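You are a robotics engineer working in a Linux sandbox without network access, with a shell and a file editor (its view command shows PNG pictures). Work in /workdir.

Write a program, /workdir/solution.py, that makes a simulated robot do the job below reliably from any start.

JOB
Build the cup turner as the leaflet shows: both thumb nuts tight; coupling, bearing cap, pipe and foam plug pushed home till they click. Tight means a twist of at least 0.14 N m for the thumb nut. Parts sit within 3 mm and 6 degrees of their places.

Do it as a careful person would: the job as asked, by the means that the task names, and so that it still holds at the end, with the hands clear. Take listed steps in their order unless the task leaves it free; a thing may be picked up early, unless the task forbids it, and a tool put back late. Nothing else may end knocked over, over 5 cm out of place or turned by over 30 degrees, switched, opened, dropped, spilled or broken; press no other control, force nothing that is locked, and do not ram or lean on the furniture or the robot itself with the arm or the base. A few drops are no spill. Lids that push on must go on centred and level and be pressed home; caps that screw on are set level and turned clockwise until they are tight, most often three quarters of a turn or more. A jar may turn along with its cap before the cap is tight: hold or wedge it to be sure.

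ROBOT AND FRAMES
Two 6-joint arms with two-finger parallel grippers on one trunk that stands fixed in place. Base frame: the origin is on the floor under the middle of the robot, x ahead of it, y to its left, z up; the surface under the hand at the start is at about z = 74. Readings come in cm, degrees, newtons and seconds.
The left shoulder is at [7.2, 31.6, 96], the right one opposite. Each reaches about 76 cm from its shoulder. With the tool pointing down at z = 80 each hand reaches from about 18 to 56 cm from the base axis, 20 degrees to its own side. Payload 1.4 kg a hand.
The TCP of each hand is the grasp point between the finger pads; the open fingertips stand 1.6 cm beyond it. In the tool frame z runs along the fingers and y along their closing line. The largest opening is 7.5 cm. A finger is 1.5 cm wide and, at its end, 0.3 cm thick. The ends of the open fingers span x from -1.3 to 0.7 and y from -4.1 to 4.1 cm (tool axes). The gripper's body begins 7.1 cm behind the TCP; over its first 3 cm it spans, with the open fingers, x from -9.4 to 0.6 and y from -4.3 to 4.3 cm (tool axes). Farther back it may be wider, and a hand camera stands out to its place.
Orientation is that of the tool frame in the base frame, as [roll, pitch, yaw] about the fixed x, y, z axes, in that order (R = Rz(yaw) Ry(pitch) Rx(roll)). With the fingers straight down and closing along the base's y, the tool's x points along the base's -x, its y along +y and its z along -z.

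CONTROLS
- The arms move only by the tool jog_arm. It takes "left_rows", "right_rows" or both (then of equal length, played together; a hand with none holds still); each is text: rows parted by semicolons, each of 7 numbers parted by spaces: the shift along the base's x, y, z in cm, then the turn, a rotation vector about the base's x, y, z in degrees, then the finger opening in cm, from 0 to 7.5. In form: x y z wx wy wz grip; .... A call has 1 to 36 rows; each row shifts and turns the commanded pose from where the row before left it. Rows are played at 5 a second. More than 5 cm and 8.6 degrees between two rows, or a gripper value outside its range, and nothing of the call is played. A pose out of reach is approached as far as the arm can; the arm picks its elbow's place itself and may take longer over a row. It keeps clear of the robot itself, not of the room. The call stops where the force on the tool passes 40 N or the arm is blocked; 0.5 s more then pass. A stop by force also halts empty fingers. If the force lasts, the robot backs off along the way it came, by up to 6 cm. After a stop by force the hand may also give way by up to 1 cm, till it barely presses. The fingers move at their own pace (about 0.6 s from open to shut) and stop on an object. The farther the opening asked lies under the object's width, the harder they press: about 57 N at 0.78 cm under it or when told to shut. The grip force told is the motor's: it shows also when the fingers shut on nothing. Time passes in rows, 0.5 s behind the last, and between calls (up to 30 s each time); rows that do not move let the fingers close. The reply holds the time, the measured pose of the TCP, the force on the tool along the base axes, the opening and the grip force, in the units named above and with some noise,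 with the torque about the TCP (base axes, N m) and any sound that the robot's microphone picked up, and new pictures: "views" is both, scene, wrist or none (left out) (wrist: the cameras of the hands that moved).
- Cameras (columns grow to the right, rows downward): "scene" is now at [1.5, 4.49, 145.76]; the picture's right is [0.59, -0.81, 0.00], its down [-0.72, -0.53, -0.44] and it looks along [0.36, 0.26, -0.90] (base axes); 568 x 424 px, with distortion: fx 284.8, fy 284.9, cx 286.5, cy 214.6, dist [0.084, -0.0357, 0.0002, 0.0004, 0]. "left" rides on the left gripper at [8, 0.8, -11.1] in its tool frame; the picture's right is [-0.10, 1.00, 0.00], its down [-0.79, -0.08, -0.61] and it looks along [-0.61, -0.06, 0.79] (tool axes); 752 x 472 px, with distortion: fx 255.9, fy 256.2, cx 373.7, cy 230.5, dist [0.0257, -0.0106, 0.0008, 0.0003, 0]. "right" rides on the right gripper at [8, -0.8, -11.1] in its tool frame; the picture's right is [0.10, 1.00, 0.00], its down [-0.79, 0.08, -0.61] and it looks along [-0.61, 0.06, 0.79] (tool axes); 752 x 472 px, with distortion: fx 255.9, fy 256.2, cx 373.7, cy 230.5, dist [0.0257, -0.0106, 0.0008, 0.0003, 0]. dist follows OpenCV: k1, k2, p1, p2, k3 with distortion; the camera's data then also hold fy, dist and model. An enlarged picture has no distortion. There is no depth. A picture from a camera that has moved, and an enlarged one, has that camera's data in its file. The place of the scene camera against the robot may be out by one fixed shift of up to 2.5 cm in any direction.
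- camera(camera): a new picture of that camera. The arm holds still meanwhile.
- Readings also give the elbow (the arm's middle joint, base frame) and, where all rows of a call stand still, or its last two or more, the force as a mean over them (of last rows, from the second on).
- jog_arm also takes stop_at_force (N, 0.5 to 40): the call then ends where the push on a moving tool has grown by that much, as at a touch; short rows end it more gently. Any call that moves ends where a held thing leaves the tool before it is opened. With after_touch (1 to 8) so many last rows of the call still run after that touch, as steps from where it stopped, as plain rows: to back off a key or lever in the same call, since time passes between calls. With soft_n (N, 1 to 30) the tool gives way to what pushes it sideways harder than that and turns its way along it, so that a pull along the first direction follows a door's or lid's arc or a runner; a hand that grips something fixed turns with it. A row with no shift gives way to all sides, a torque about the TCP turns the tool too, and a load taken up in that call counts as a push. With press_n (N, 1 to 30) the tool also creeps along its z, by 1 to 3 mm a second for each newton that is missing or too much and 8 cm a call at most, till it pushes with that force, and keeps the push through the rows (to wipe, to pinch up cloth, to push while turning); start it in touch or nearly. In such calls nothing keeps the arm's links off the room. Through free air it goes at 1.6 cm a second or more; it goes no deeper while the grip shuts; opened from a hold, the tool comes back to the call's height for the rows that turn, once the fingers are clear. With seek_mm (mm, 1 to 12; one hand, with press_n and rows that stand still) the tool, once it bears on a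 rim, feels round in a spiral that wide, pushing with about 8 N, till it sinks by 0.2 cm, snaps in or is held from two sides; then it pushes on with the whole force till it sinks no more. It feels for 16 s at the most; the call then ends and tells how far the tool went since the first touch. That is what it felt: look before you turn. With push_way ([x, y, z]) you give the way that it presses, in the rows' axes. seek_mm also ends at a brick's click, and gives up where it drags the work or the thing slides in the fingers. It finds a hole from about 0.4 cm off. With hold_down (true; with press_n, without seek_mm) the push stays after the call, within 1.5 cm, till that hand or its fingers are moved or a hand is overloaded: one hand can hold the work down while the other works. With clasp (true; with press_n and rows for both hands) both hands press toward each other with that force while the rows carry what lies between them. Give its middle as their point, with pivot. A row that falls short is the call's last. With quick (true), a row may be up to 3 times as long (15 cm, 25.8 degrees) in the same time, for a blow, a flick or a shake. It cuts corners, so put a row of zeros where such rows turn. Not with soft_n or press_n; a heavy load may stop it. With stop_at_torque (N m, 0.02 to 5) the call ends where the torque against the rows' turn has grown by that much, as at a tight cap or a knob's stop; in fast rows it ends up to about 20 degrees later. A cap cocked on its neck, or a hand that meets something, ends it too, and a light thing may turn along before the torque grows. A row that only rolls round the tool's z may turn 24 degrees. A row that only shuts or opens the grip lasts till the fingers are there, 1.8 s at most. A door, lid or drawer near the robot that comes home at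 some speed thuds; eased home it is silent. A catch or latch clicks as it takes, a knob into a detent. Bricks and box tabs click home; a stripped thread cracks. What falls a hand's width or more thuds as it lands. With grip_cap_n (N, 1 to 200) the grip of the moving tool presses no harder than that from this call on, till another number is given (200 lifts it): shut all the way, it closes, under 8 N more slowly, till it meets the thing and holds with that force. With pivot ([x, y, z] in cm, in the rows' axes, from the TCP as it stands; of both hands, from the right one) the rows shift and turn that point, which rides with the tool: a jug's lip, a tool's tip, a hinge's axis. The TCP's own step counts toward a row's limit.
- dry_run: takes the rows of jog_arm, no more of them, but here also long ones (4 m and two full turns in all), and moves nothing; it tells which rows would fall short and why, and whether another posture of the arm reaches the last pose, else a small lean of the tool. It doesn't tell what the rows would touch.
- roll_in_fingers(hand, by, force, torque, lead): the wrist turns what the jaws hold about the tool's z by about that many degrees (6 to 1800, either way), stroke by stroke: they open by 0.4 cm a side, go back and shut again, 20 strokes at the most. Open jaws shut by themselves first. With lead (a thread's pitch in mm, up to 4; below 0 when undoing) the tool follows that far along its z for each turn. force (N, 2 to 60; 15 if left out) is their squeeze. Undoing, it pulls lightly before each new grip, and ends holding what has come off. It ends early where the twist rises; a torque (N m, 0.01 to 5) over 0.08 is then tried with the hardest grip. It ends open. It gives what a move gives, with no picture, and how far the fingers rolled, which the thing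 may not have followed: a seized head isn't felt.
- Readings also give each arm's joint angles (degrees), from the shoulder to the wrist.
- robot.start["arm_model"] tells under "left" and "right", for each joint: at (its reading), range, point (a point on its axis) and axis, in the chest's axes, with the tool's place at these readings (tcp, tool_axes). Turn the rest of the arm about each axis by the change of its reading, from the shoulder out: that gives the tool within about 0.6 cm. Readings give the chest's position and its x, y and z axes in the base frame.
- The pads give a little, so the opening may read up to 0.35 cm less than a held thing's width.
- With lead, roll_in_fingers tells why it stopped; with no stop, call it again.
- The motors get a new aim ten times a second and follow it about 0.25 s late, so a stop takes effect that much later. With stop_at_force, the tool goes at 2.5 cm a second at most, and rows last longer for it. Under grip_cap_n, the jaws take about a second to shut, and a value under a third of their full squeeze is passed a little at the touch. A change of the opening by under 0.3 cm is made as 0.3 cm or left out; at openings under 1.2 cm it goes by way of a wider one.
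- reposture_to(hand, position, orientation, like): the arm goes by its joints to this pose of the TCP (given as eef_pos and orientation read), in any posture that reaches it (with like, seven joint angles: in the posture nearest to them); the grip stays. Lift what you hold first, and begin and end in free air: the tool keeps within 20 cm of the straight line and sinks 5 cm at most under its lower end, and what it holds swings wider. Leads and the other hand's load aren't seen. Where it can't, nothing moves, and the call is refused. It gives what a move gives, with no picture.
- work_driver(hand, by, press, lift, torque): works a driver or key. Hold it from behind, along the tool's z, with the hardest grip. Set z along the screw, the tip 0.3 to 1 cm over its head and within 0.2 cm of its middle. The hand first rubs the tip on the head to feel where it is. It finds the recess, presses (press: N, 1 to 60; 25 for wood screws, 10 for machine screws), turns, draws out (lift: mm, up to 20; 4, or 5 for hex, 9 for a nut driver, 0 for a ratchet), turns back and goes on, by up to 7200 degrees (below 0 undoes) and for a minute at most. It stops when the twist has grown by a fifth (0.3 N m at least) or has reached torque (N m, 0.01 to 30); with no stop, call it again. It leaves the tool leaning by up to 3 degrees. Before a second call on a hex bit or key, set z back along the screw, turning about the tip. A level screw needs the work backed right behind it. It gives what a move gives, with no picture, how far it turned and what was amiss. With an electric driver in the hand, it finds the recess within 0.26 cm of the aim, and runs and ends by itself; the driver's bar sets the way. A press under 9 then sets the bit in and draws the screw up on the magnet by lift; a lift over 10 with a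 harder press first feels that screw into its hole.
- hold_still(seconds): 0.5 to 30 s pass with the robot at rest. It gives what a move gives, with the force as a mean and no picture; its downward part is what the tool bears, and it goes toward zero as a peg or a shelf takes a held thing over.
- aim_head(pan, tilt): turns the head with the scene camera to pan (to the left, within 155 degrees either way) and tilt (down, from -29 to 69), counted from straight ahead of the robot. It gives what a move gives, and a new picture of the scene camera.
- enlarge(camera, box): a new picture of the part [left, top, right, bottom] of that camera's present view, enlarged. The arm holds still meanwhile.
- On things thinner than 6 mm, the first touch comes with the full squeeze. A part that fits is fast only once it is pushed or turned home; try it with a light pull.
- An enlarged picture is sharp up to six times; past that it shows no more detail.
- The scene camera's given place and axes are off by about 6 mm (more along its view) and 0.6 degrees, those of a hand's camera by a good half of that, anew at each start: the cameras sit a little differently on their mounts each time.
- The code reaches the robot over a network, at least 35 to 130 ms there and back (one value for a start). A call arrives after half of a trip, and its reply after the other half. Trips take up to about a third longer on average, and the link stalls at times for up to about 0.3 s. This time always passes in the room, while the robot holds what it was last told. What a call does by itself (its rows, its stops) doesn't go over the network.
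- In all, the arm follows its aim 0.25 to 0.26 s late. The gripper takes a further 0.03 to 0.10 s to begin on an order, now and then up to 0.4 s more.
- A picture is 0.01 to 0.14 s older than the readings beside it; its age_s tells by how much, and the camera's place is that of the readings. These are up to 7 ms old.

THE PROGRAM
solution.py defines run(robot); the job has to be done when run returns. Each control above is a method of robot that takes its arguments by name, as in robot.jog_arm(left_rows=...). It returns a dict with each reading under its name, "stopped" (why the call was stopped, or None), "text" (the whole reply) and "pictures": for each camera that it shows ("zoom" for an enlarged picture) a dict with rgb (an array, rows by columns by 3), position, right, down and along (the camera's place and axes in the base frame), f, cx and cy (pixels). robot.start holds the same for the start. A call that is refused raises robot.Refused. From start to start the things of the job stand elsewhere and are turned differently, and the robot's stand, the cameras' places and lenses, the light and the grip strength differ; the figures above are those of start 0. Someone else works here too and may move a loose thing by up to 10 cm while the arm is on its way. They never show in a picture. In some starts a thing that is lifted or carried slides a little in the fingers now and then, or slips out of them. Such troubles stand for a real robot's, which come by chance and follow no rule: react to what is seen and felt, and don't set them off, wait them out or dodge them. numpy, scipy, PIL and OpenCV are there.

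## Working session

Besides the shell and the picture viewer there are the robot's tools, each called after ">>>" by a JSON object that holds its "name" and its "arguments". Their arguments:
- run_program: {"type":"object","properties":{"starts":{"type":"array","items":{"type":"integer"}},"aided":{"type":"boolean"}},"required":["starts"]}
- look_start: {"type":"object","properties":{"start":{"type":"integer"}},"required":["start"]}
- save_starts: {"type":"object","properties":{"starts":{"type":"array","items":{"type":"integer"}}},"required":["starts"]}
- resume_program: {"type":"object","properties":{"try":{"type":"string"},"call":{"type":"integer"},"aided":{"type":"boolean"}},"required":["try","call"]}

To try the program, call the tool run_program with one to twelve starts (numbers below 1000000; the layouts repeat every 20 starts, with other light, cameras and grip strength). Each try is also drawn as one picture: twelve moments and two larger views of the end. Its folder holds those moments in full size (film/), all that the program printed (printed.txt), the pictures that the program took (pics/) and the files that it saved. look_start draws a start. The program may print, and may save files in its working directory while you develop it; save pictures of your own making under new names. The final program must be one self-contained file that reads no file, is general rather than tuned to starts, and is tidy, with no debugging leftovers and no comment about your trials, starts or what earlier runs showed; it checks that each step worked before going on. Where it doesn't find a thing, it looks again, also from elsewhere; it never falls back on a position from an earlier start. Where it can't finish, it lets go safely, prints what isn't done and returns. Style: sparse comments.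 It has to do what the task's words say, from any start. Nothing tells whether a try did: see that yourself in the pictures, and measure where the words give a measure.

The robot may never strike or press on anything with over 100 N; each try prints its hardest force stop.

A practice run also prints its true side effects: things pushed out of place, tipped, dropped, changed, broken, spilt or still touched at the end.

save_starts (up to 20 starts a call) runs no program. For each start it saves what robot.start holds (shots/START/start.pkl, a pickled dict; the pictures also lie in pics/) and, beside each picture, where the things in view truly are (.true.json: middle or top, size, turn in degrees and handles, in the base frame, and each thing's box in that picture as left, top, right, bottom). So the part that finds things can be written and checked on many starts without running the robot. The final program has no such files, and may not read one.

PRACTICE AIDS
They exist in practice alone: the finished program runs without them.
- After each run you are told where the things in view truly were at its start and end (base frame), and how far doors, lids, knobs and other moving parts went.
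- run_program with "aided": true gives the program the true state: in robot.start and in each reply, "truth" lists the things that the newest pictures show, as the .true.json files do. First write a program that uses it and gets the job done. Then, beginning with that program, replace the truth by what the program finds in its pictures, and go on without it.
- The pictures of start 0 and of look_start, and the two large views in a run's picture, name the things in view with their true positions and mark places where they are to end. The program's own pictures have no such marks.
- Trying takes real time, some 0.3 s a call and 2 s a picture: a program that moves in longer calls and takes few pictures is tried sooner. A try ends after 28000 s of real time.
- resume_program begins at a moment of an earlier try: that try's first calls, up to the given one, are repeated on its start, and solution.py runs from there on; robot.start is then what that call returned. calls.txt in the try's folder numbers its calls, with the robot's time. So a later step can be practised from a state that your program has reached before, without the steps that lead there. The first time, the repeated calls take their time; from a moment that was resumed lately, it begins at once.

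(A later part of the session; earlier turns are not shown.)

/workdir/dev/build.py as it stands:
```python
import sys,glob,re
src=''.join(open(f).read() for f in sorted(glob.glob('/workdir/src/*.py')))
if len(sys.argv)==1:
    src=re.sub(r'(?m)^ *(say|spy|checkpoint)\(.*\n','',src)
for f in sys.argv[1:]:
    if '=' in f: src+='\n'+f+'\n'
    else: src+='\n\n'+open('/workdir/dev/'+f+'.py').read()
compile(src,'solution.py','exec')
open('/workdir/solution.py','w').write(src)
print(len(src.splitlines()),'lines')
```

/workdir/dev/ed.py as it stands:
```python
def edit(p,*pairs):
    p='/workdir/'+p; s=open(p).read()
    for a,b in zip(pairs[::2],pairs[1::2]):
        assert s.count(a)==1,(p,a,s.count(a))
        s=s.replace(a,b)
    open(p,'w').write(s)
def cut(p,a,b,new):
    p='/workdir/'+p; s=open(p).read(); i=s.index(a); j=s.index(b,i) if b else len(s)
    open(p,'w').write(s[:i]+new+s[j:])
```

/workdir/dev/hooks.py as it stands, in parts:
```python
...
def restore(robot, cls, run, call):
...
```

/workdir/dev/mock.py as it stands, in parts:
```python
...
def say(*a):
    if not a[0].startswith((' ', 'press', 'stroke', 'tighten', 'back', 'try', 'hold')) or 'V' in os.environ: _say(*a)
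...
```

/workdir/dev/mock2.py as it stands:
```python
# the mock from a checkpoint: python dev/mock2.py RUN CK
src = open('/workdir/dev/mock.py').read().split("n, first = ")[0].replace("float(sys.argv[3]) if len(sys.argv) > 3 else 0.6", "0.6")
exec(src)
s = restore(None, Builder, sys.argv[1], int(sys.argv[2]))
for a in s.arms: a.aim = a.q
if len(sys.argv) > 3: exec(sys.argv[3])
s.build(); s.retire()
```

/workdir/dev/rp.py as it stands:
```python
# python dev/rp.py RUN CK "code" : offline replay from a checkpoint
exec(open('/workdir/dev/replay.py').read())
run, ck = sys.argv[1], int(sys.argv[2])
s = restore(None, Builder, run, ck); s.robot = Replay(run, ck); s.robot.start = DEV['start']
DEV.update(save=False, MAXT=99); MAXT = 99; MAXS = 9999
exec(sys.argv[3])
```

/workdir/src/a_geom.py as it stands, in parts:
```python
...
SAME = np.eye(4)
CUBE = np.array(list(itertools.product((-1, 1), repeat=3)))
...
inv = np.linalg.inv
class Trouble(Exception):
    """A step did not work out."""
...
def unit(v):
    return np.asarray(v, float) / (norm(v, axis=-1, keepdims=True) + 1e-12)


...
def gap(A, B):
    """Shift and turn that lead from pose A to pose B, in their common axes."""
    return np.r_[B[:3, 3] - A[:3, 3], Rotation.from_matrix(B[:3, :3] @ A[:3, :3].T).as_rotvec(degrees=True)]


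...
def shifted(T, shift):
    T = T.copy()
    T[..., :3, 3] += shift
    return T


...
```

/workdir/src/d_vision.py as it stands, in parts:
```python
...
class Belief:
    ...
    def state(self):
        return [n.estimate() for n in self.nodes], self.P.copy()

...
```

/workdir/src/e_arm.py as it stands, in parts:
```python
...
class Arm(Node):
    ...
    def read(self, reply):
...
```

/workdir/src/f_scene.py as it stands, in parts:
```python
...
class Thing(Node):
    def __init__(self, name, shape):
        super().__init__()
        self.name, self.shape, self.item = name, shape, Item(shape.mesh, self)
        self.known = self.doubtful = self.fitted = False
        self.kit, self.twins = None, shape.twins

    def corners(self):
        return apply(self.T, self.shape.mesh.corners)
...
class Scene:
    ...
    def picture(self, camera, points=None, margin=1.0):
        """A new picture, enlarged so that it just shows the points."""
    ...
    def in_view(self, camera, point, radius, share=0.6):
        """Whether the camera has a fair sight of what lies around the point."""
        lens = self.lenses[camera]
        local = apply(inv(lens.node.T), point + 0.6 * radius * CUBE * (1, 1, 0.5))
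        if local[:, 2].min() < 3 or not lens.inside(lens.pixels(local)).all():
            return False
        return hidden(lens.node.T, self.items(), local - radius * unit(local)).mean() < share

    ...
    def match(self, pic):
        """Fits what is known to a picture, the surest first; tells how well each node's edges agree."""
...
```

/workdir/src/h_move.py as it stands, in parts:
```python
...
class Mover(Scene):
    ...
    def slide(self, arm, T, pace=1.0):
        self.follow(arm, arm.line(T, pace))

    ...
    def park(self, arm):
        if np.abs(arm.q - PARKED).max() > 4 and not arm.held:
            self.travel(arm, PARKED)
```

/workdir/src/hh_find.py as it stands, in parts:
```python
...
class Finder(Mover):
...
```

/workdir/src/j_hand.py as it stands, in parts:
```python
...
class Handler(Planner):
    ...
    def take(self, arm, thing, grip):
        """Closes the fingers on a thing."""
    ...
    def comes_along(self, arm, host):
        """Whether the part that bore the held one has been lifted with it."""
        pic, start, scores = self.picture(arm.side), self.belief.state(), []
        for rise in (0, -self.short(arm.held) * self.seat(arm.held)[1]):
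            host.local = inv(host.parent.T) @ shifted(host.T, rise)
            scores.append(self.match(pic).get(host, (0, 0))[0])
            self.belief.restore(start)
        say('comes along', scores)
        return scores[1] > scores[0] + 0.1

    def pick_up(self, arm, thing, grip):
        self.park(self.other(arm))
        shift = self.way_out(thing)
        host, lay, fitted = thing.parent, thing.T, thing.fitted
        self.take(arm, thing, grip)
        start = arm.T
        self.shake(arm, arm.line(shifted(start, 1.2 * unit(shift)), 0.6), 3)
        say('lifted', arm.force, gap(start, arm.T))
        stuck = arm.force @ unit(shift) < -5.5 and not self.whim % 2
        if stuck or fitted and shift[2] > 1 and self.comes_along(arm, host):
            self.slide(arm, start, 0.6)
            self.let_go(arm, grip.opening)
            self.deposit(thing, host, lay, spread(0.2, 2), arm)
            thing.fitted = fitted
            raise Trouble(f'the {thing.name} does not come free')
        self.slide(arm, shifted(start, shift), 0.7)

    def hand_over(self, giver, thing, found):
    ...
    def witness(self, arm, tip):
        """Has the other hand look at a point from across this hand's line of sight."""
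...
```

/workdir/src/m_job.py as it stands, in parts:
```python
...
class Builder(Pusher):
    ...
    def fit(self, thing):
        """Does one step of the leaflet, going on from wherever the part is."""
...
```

View /tmp/m1.jpg

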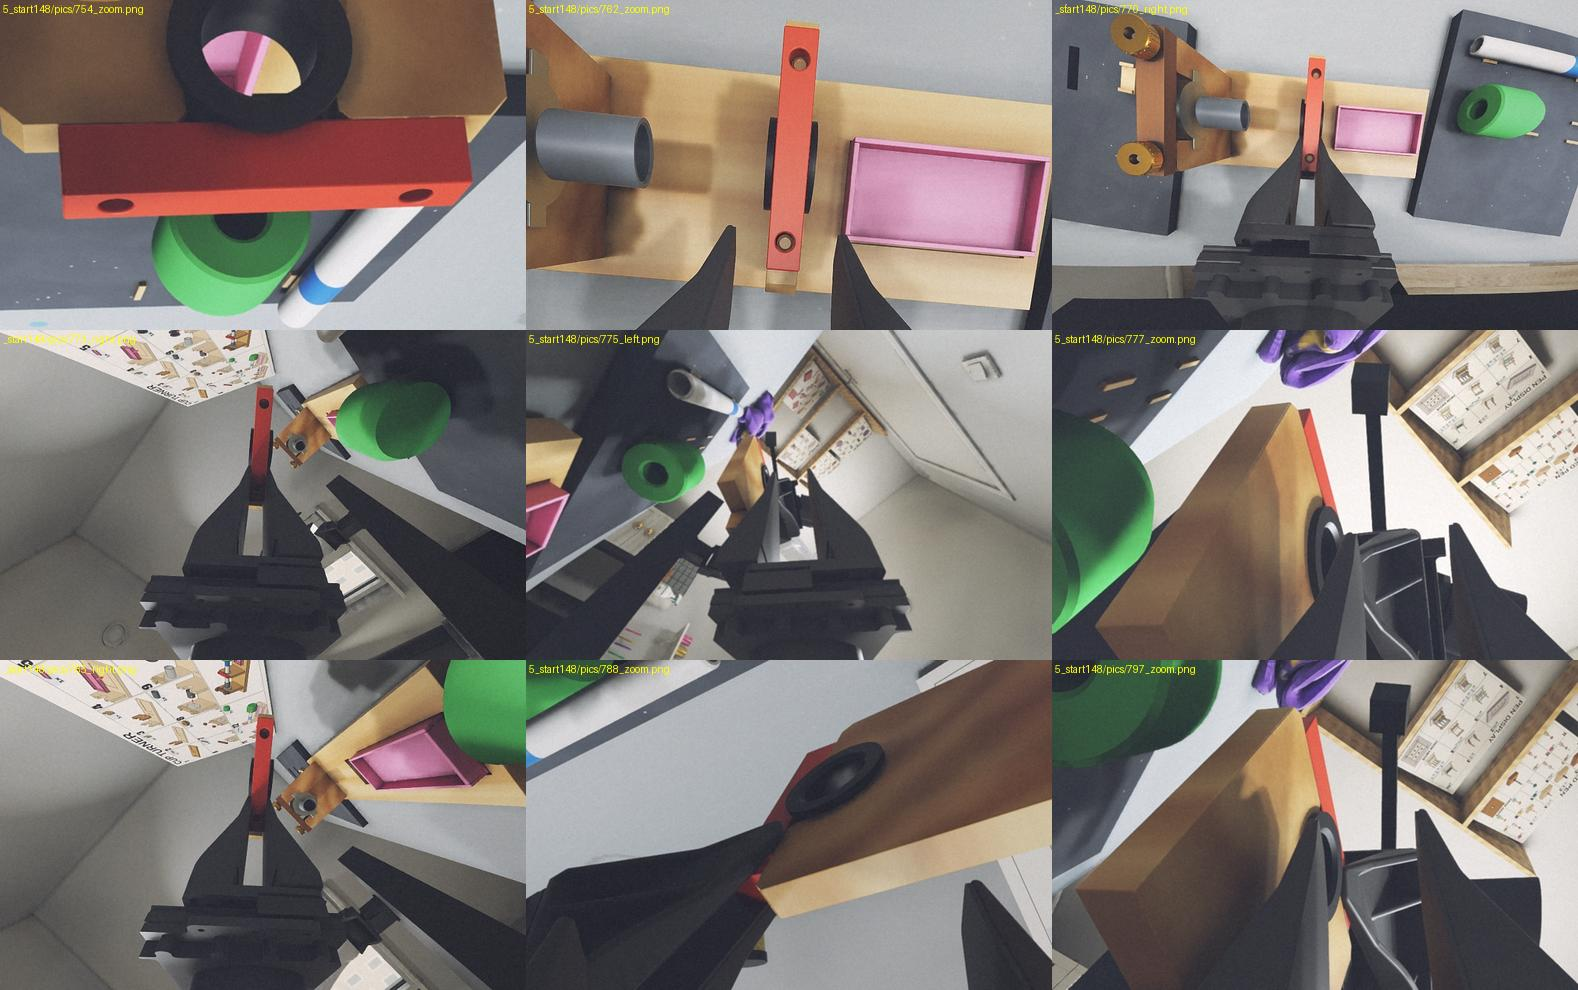

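```bash
cd /workdir; export OMP_NUM_THREADS=1 OPENBLAS_NUM_THREADS=1; grep -h "comes along" runs/07[01]_*/log.txt | cut -c1-60 | tr '\n' ';'; echo; for r in 135 136 137 138 140 141 142 143 147 150; do echo -n "$r:$(grep 'CHECKPOINT bearing cap' runs/071_start$r/log.txt | head -1 | cut -d' ' -f1 | tr -d '[') "; done; echo
cat > /tmp/t7.py <<'E'
def scores(s, pic, host, rises):
    start, out = s.belief.state(), []
    for rise in rises:
        host.local = inv(host.parent.T) @ shifted(host.T, rise * Z)
        out.append(tuple(round(float(v), 2) for v in s.match(pic).get(host, (0, 0))))
        s.belief.restore(start)
    return out
cl = Scene.close_look
def hook(self, camera, point, radius, steady=False):
    cap = self.things['bearing cap']
    if isinstance(cap.parent, Arm) and camera != cap.parent.side:
        pic = self.picture(camera, point + radius * CUBE, 0)
        print('RESULT', run, camera, scores(self, pic, self.things['pipe upright'], (0, 1.0, -1.0, 0.6, -0.6)))
        if camera == 'scene' or True: raise SystemExit
    return cl(self, camera, point, radius, steady)
Scene.close_look = hook
wt = Handler.watch_tip
s.whim = 0; s.sounds = ''
s.fit(s.things['bearing cap'])
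E
sed -i 's/if isinstance(cap.parent, Arm) and camera != cap.parent.side:/if isinstance(cap.parent, Arm) and camera != cap.parent.side:/' /tmp/t7.py; grep -n "close_look(" src/*.py | cut -c1-150; sed -n '/def watch_tip/,/def insert/p' src/j_hand.py
```

```text
[703 1609s] comes along (0.56 0.52);[537 1240s] comes along (0.57 0.38);[644 1491s] comes along (0.51 0.43);[631 1547s] comes along (0.51 0.42);[613 1501s] comes along (0.57 0.41);[641 1502s] comes along (0.67 0.31);[570 1288s] comes along (0.59 0.44);[624 1505s] comes along (0.56 0.49);[619 1432s] comes along (0.43 0.34);[660 1592s] comes along (0.55 0.46);[540 1274s] comes along (0.44 0.37);[577 1314s] comes along (0.40 0.33);
135:517 136:462 137:546 138:416 140:499 141:521 142:510 143:542 147:433 150:483 
src/f_scene.py:136:    def close_look(self, camera, point, radius, steady=False):
src/j_hand.py:454:                    self.close_look(camera, tip, 5, steady=True)
src/k_nut.py:100:                self.close_look(arm.side, nut.T[:3, 3], 3)
src/k_nut.py:106:        self.close_look(arm.side, nut.T[:3, 3], 3)
src/l_push.py:152:        self.close_look(arm.side, apply(upright.T, (2, 0, 7.5)), 4)
    def watch_tip(self, arm, thing, all_eyes):
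        tip = apply(thing.T, SEATS[thing.name].tip)
        own = self.in_view(arm.side, tip, 1)
        pic = self.picture(arm.side, tip + (3 if own else 30) * CUBE, 0)
        self.refit(thing, pic, 0, 0.68 if all_eyes else -1)
        if all_eyes or thing.name == 'bearing cap':
            self.witness(arm, tip)
        if all_eyes or not own:
            for camera in (self.other(arm).side, 'scene'):
                if self.in_view(camera, tip, 2):
                    self.close_look(camera, tip, 5, steady=True)

    def insert(self, arm, thing, twin):
```

```bash
cd /workdir; export OMP_NUM_THREADS=1 OPENBLAS_NUM_THREADS=1; cat > /tmp/t7.py <<'E'
def scores(s, pic, host, rises):
    start, out = s.belief.state(), []
    for rise in rises:
        host.local = inv(host.parent.T) @ shifted(host.T, rise * Z)
        out.append(tuple(round(float(v), 2) for v in s.match(pic).get(host, (0, 0))))
        s.belief.restore(start)
    return out
rg = Scene.register
def hook(self, pic, steady=False):
    cap = self.things['bearing cap']; host = self.things['pipe upright']
    if steady and isinstance(cap.parent, Arm) and pic.node is not cap.parent.camera:
        st = self.belief.state()
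        r = rg(self, pic, steady)
        print('RESULT', run, 'not risen:', scores(self, pic, host, (0, 1.0, 0.6)), end=' ')
        self.belief.restore(st)
        for n in (host, self.things['bush']): pass
        host.local = inv(host.parent.T) @ shifted(host.T, -1.0 * Z)
        rg(self, pic, steady)
        print('risen:', scores(self, pic, host, (0, 1.0)), flush=True)
        raise SystemExit
    return rg(self, pic, steady)
Scene.register = hook
s.whim = 0; s.sounds = ''
s.fit(s.things['bearing cap'])
E
(for a in "135 517" "136 462" "137 546" "138 416" "140 499"; do set -- $a; timeout 60 python dev/rp.py 071_start$1 $2 "exec(open('/tmp/t7.py').read())" 2>&1 | grep -E "RESULT|diverged|risen" | cut -c1-200; done) & (for a in "141 521" "142 510" "143 542" "147 433" "150 483"; do set -- $a; timeout 60 python dev/rp.py 071_start$1 $2 "exec(open('/tmp/t7.py').read())" 2>&1 | grep -E "RESULT|diverged|risen" | cut -c1-200; done); wait
```

```text
RESULT 071_start141 not risen: [(0.65, 55.0), (0.56, 48.0), (0.61, 51.0)] [561 1308s]   pic113 left x1.0 1.8s base:0.38/86(0.18) leaflet:0.57/156(0.27) B2:0.74/50(0.20) PU:0.45/50(0.18) MU:0.64/58(0.1
risen: [(0.46, 49.0), (0.66, 54.0)]
RESULT 071_start135 not risen: [(0.58, 80.0), (0.42, 67.0), (0.43, 74.0)] [580 1407s]   pic106 right x1.0 1.7s base:0.61/70(0.28) leaflet:0.71/142(0.36) B1:0.81/48(0.37) PU:0.40/68(0.28) MU:0.57/22(0.
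risen: [(0.4, 69.0), (0.58, 79.0)]
RESULT 071_start143 not risen: [(0.6, 86.0), (0.49, 76.0), (0.55, 83.0)] [598 1442s]   pic121 right x1.0 1.6s base:0.53/71(0.18) leaflet:0.56/122(0.20) B1:0.82/60(0.26) PU:0.41/78(0.18) MU:0.61/38(0.2
risen: [(0.44, 78.0), (0.6, 86.0)]
RESULT 071_start136 not risen: [(0.7, 53.0), (0.65, 40.0), (0.59, 49.0)] [505 1173s]       again True (base PU MU motor bush cap bar n1 n2)
risen: [(0.49, 49.0), (0.69, 54.0)]
RESULT 071_start147 not risen: [(0.61, 72.0), (0.4, 56.0), (0.48, 63.0)] [494 1173s]   pic98 right x1.0 1.5s base:0.72/85(0.24) leaflet:0.72/219(0.34) B1:0.80/38(0.36) PU:0.44/71(0.23) MU:0.67/22(0.27
risen: [(0.44, 71.0), (0.61, 72.0)]
RESULT 071_start150 not risen: [(0.73, 52.0), (0.61, 43.0), (0.7, 51.0)] [526 1203s]   pic101 left x1.0 2.1s base:0.62/89(0.14) leaflet:0.73/143(0.33) B2:0.78/48(0.27) PU:0.51/49(0.14) MU:0.71/61(0.15
risen: [(0.5, 50.0), (0.73, 52.0)]
diverged at 434: camera vs jog_arm
RESULT 071_start140 not risen: [(0.59, 94.0), (0.43, 75.0), (0.49, 85.0)] [559 1347s]   pic112 right x1.0 2.1s base:0.55/102(0.36) leaflet:0.62/220(0.35) B1:0.81/45(0.52) PU:0.40/79(0.36) MU:0.64/37(0
risen: [(0.41, 79.0), (0.58, 94.0)]
```

```bash
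cd /workdir; export OMP_NUM_THREADS=1 OPENBLAS_NUM_THREADS=1; cat > /tmp/e5.py <<'E'
exec(open('/workdir/dev/ed.py').read())
edit('src/j_hand.py',
'''        """Whether the part that bore the held one has been lifted with it."""
        pic, start, scores = self.picture(arm.side), self.belief.state(), []
''',
'''        """Whether the part that bore the held one has been lifted with it, which shows best from the side."""
        other, middle = self.other(arm), arm.held.middle()
        self.witness(arm, middle)
        pic = self.picture(other.side if self.in_view(other.side, middle, 2) else arm.side)
        start, scores = self.belief.state(), []
''',
'''        return scores[1] > scores[0] + 0.1
''',
'''        return scores[1] > scores[0] + 0.08
''',
'''        self.take(arm, thing, grip)
        start = arm.T
''',
'''        self.take(arm, thing, grip._replace(T=inv(lay) @ shifted(lay @ grip.T, fitted * thing.shy * unit(shift))))
        start = arm.T
''',
'''            thing.fitted = fitted
            raise Trouble(f'the {thing.name} does not come free')
        self.slide(arm, shifted(start, shift), 0.7)
''',
'''            thing.fitted, thing.shy = fitted, min(thing.shy + 0.2, 0.4)
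            raise Trouble(f'the {thing.name} does not come free')
        self.slide(arm, shifted(start, shift), 0.7)
        self.park(self.other(arm))
''')
edit('src/f_scene.py',
'''        self.kit, self.twins = None, shape.twins
''',
'''        self.kit, self.twins = None, shape.twins
        self.shy = 0  # how much less deep it is gripped in its seat, lest the fingers catch what bears it
''')
E
python /tmp/e5.py; python dev/build.py hooks t8 MAXT=9 MAXS=4200; cat dev/mock.py | head -50 | cut -c1-200; grep -n -i "stop" runs/075_start174/calls.txt | head
```

```text
3132 lines
# offline smoke test of the whole logic with ideal arms and eyes: python dev/mock.py layout first_step [score]
exec(open('/workdir/dev/ts.py').read())
M = dict(width={}, caps=0, score=float(sys.argv[3]) if len(sys.argv) > 3 else 0.6)
_give = Arm.give
def jog(self, plans, midway=None, **o):
    for arm, aims in plans.items():
        assert np.isfinite(np.array(aims, float)).all(); arm.order = arm.order if midway is None else midway
        arm.rows(arm.aim, aims[-1], 1); arm.aim = aims[-1]; arm.q = aims[-1] - M.pop('lead' + arm.side, 0); arm.correct(arm.errors, 0)
        arm.opening = max(arm.order, M['width'].get(arm, 0)); arm.force = 0 * Z; arm.moment = np.array([0, 0, 0.3])
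Mover.jog = jog
_feed = Handler.feed
Handler.feed = lambda self, arm, T, force: _feed(self, arm, T, 0 * force)
_bear = Pusher.bear
def bear(self, loads):
    if loads[0][1] > 10 and not (self.done[-1] == 'bush' and M['caps'] == 0): self.sounds += 'snap'
    return _bear(self, [(p._replace(T=p.arm.T), 0) for p, f in loads])
Pusher.bear = bear
_cap = Pusher.press_cap
def press_cap(self, cap):
    if not M['caps']: cap.local[2, 3] -= 0.13
    _cap(self, cap); M['caps'] += 1
Pusher.press_cap = press_cap
_take = Handler.take
def take(self, arm, thing, grip):
    M['width'][arm] = grip.width - 0.1; return _take(self, arm, thing, grip)
Handler.take = take
_touch = Pusher.touch
def touch(self, arms, *a):
    for arm in arms: M['width'][arm] = 0
    return _touch(self, arms, *a)
Pusher.touch = touch
_screw = Screwer.screw
def screw(self, arm, nut):
    M['width'] = {a: 2.1 for a in self.arms}; _screw(self, arm, nut)
Screwer.screw = screw
_sq = Pusher.squeeze_home
def sq(self, c): _sq(self, c); self.sounds += 'snap'
Pusher.squeeze_home = sq
Scene.picture = lambda self, camera, *a: self.lenses[camera]
Scene.aim_head = lambda self, p: self.lenses['scene']
Scene.match = lambda self, pic: {t: (M['score'] if isinstance(t.parent, Arm) else 0.6, 50) for t in self.known()}
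Scene.register = _register
Scene.call = lambda self, name, **k: {}
Finder.confirm = lambda self, t: t.known
def checkpoint(s, label): say('STEP', label)
_say = say
def say(*a):
    if not a[0].startswith((' ', 'press', 'stroke', 'tighten', 'back', 'try', 'hold')) or 'V' in os.environ: _say(*a)
n, first = int(sys.argv[1]), sys.argv[2]
s = upto(n, first); s.done = list(itertools.takewhile(first.__ne__, SEATS))
```

```bash
cd /workdir; export OMP_NUM_THREADS=1 OPENBLAS_NUM_THREADS=1; cat > /tmp/t8.py <<'E'
_ca = Handler.comes_along; N = [0]
_la = Finder.look_at
def la(self, *a, **k):
    try: r = _la(self, *a, **k); say('LOOK', r[0], r[1]); return r
    except Trouble as t: say('LOOK FAILED', t); raise
Finder.look_at = la
def ca(self, arm, host):
    r = _ca(self, arm, host); N[0] += 1; o = self.other(arm)
    say('CA', r, self.in_view(o.side, arm.held.middle(), 2), arm.held.shy, gap(inv(arm.held.local), SAME)[:3]); return N[0] == 1
Handler.comes_along = ca
_fit = Builder.fit
def fit(self, t):
    if t.name == 'pipe': raise SystemExit
    return _fit(self, t)
Builder.fit = fit
E
f(){ timeout 170 python -u dev/mock2.py 071_start$1 $2 "exec(open('/tmp/t8.py').read())" 2>&1 | grep -E "LOOK|CA|TROUBLE|CRASH|Error|STEP|gripped" | cut -c1-110 | sed "s/^\[[^]]*\]/$1/"; }; (f 135 517; f 138 416; f 142 510) > /tmp/a.txt & (f 136 462; f 147 433; f 143 542) > /tmp/b.txt; wait; cat /tmp/a.txt /tmp/b.txt | grep -v gripped
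```

```text
135 STEP bearing cap
135 LOOK right [ 0.16  0.91 -0.39]
135 LOOK left [ 0.16 -0.91 -0.39]
135 TROUBLE the bearing cap does not click
135 LOOK right [ 0.15  0.88 -0.45]
135 CA False True 0 [ 0.   -1.8   1.35]
135 TROUBLE the bearing cap does not come free
135 LOOK right [ 0.15  0.88 -0.45]
135 CA False True 0.20 [ 0.   -1.8   1.55]
135 LOOK right [ 0.15  0.88 -0.45]
135 STEP pipe
138 STEP bearing cap
138 LOOK right [ 0.15  0.88 -0.45]
138 LOOK left [ 0.15 -0.88 -0.45]
138 TROUBLE the bearing cap does not click
138 LOOK right [ 0.15  0.88 -0.45]
138 CA False True 0 [-0.   -2.17  1.52]
138 TROUBLE the bearing cap does not come free
138 LOOK right [ 0.71  0.59 -0.39]
138 CA False True 0.20 [-0.  -0.   1.6]
138 LOOK right [ 0.75  0.63 -0.21]
138 STEP pipe
142 STEP bearing cap
142 LOOK left [ 0.46 -0.8  -0.39]
142 LOOK left [ 0.16 -0.91 -0.39]
142 TROUBLE the bearing cap does not click
142 LOOK FAILED no camera can get a view
142 CA False False 0 [-0.    0.7   1.22]
142 TROUBLE the bearing cap does not come free
142 LOOK left [ 0.17 -0.98 -0.03]
142 CA False False 0.20 [-0.    0.7   1.42]
142 LOOK right [ 0.16  0.91 -0.39]
142 STEP pipe
136 STEP bearing cap
136 LOOK left [ 0.15 -0.88 -0.45]
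136 LOOK left [ 0.16 -0.91 -0.39]
136 TROUBLE the bearing cap does not click
136 LOOK right [ 0.46  0.8  -0.39]
136 CA False True 0 [ 0.   -1.46  1.21]
136 TROUBLE the bearing cap does not come free
136 LOOK right [ 0.16  0.91 -0.39]
136 CA False True 0.20 [ 0.   -1.8   1.55]
136 LOOK left [ 0.15 -0.88 -0.45]
136 STEP pipe
147 STEP bearing cap
147 LOOK right [ 0.15  0.88 -0.45]
147 LOOK left [ 0.15 -0.88 -0.45]
147 TROUBLE the bearing cap does not click
147 LOOK FAILED no camera can get a view
147 CA False False 0 [-0.    0.36  1.35]
147 TROUBLE the bearing cap does not come free
147 LOOK right [ 0.17  0.98 -0.03]
147 CA False True 0.20 [-0.  -0.   1.6]
147 LOOK FAILED no camera can get a view
147 STEP pipe
143 STEP bearing cap
143 LOOK right [ 0.16  0.91 -0.39]
143 LOOK right [ 0.16  0.91 -0.39]
143 TROUBLE the bearing cap does not click
143 LOOK right [ 0.16  0.91 -0.39]
143 CA False True 0 [-0.    2.92  1.12]
143 TROUBLE the bearing cap does not come free
143 LOOK right [ 0.15  0.88 -0.45]
143 CA False True 0.20 [ 0.   -1.8   1.55]
143 LOOK right [ 0.17  0.98 -0.03]
143 STEP pipe
```

```bash
cd /workdir; export OMP_NUM_THREADS=1 OPENBLAS_NUM_THREADS=1; sed -i 's/pic = self.picture(other.side if self.in_view(other.side, middle, 2) else arm.side)/pic = self.picture(other.side if self.in_view(other.side, middle, 2, 0.9) else arm.side)/' src/j_hand.py; python dev/build.py; python dev/lint.py; cp solution.py /tmp/final_1821.py; diff /tmp/final_1733.py solution.py; python -c "import solution"; rm -rf __pycache__
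```

```text
2897 lines
unused consts []
undefined set()
unused attrs set()
long []
1000a1001
>         self.shy = 0  # how much less deep it is gripped in its seat, lest the fingers catch what bears it
2090,2091c2091,2095
<         """Whether the part that bore the held one has been lifted with it."""
<         pic, start, scores = self.picture(arm.side), self.belief.state(), []
---
>         """Whether the part that bore the held one has been lifted with it, which shows best from the side."""
>         other, middle = self.other(arm), arm.held.middle()
>         self.witness(arm, middle)
>         pic = self.picture(other.side if self.in_view(other.side, middle, 2, 0.9) else arm.side)
>         start, scores = self.belief.state(), []
2096c2100
<         return scores[1] > scores[0] + 0.1
---
>         return scores[1] > scores[0] + 0.08
2102c2106
<         self.take(arm, thing, grip)
---
>         self.take(arm, thing, grip._replace(T=inv(lay) @ shifted(lay @ grip.T, fitted * thing.shy * unit(shift))))
2110c2114
<             thing.fitted = fitted
---
>             thing.fitted, thing.shy = fitted, min(thing.shy + 0.2, 0.4)
2112a2117
>         self.park(self.other(arm))
```

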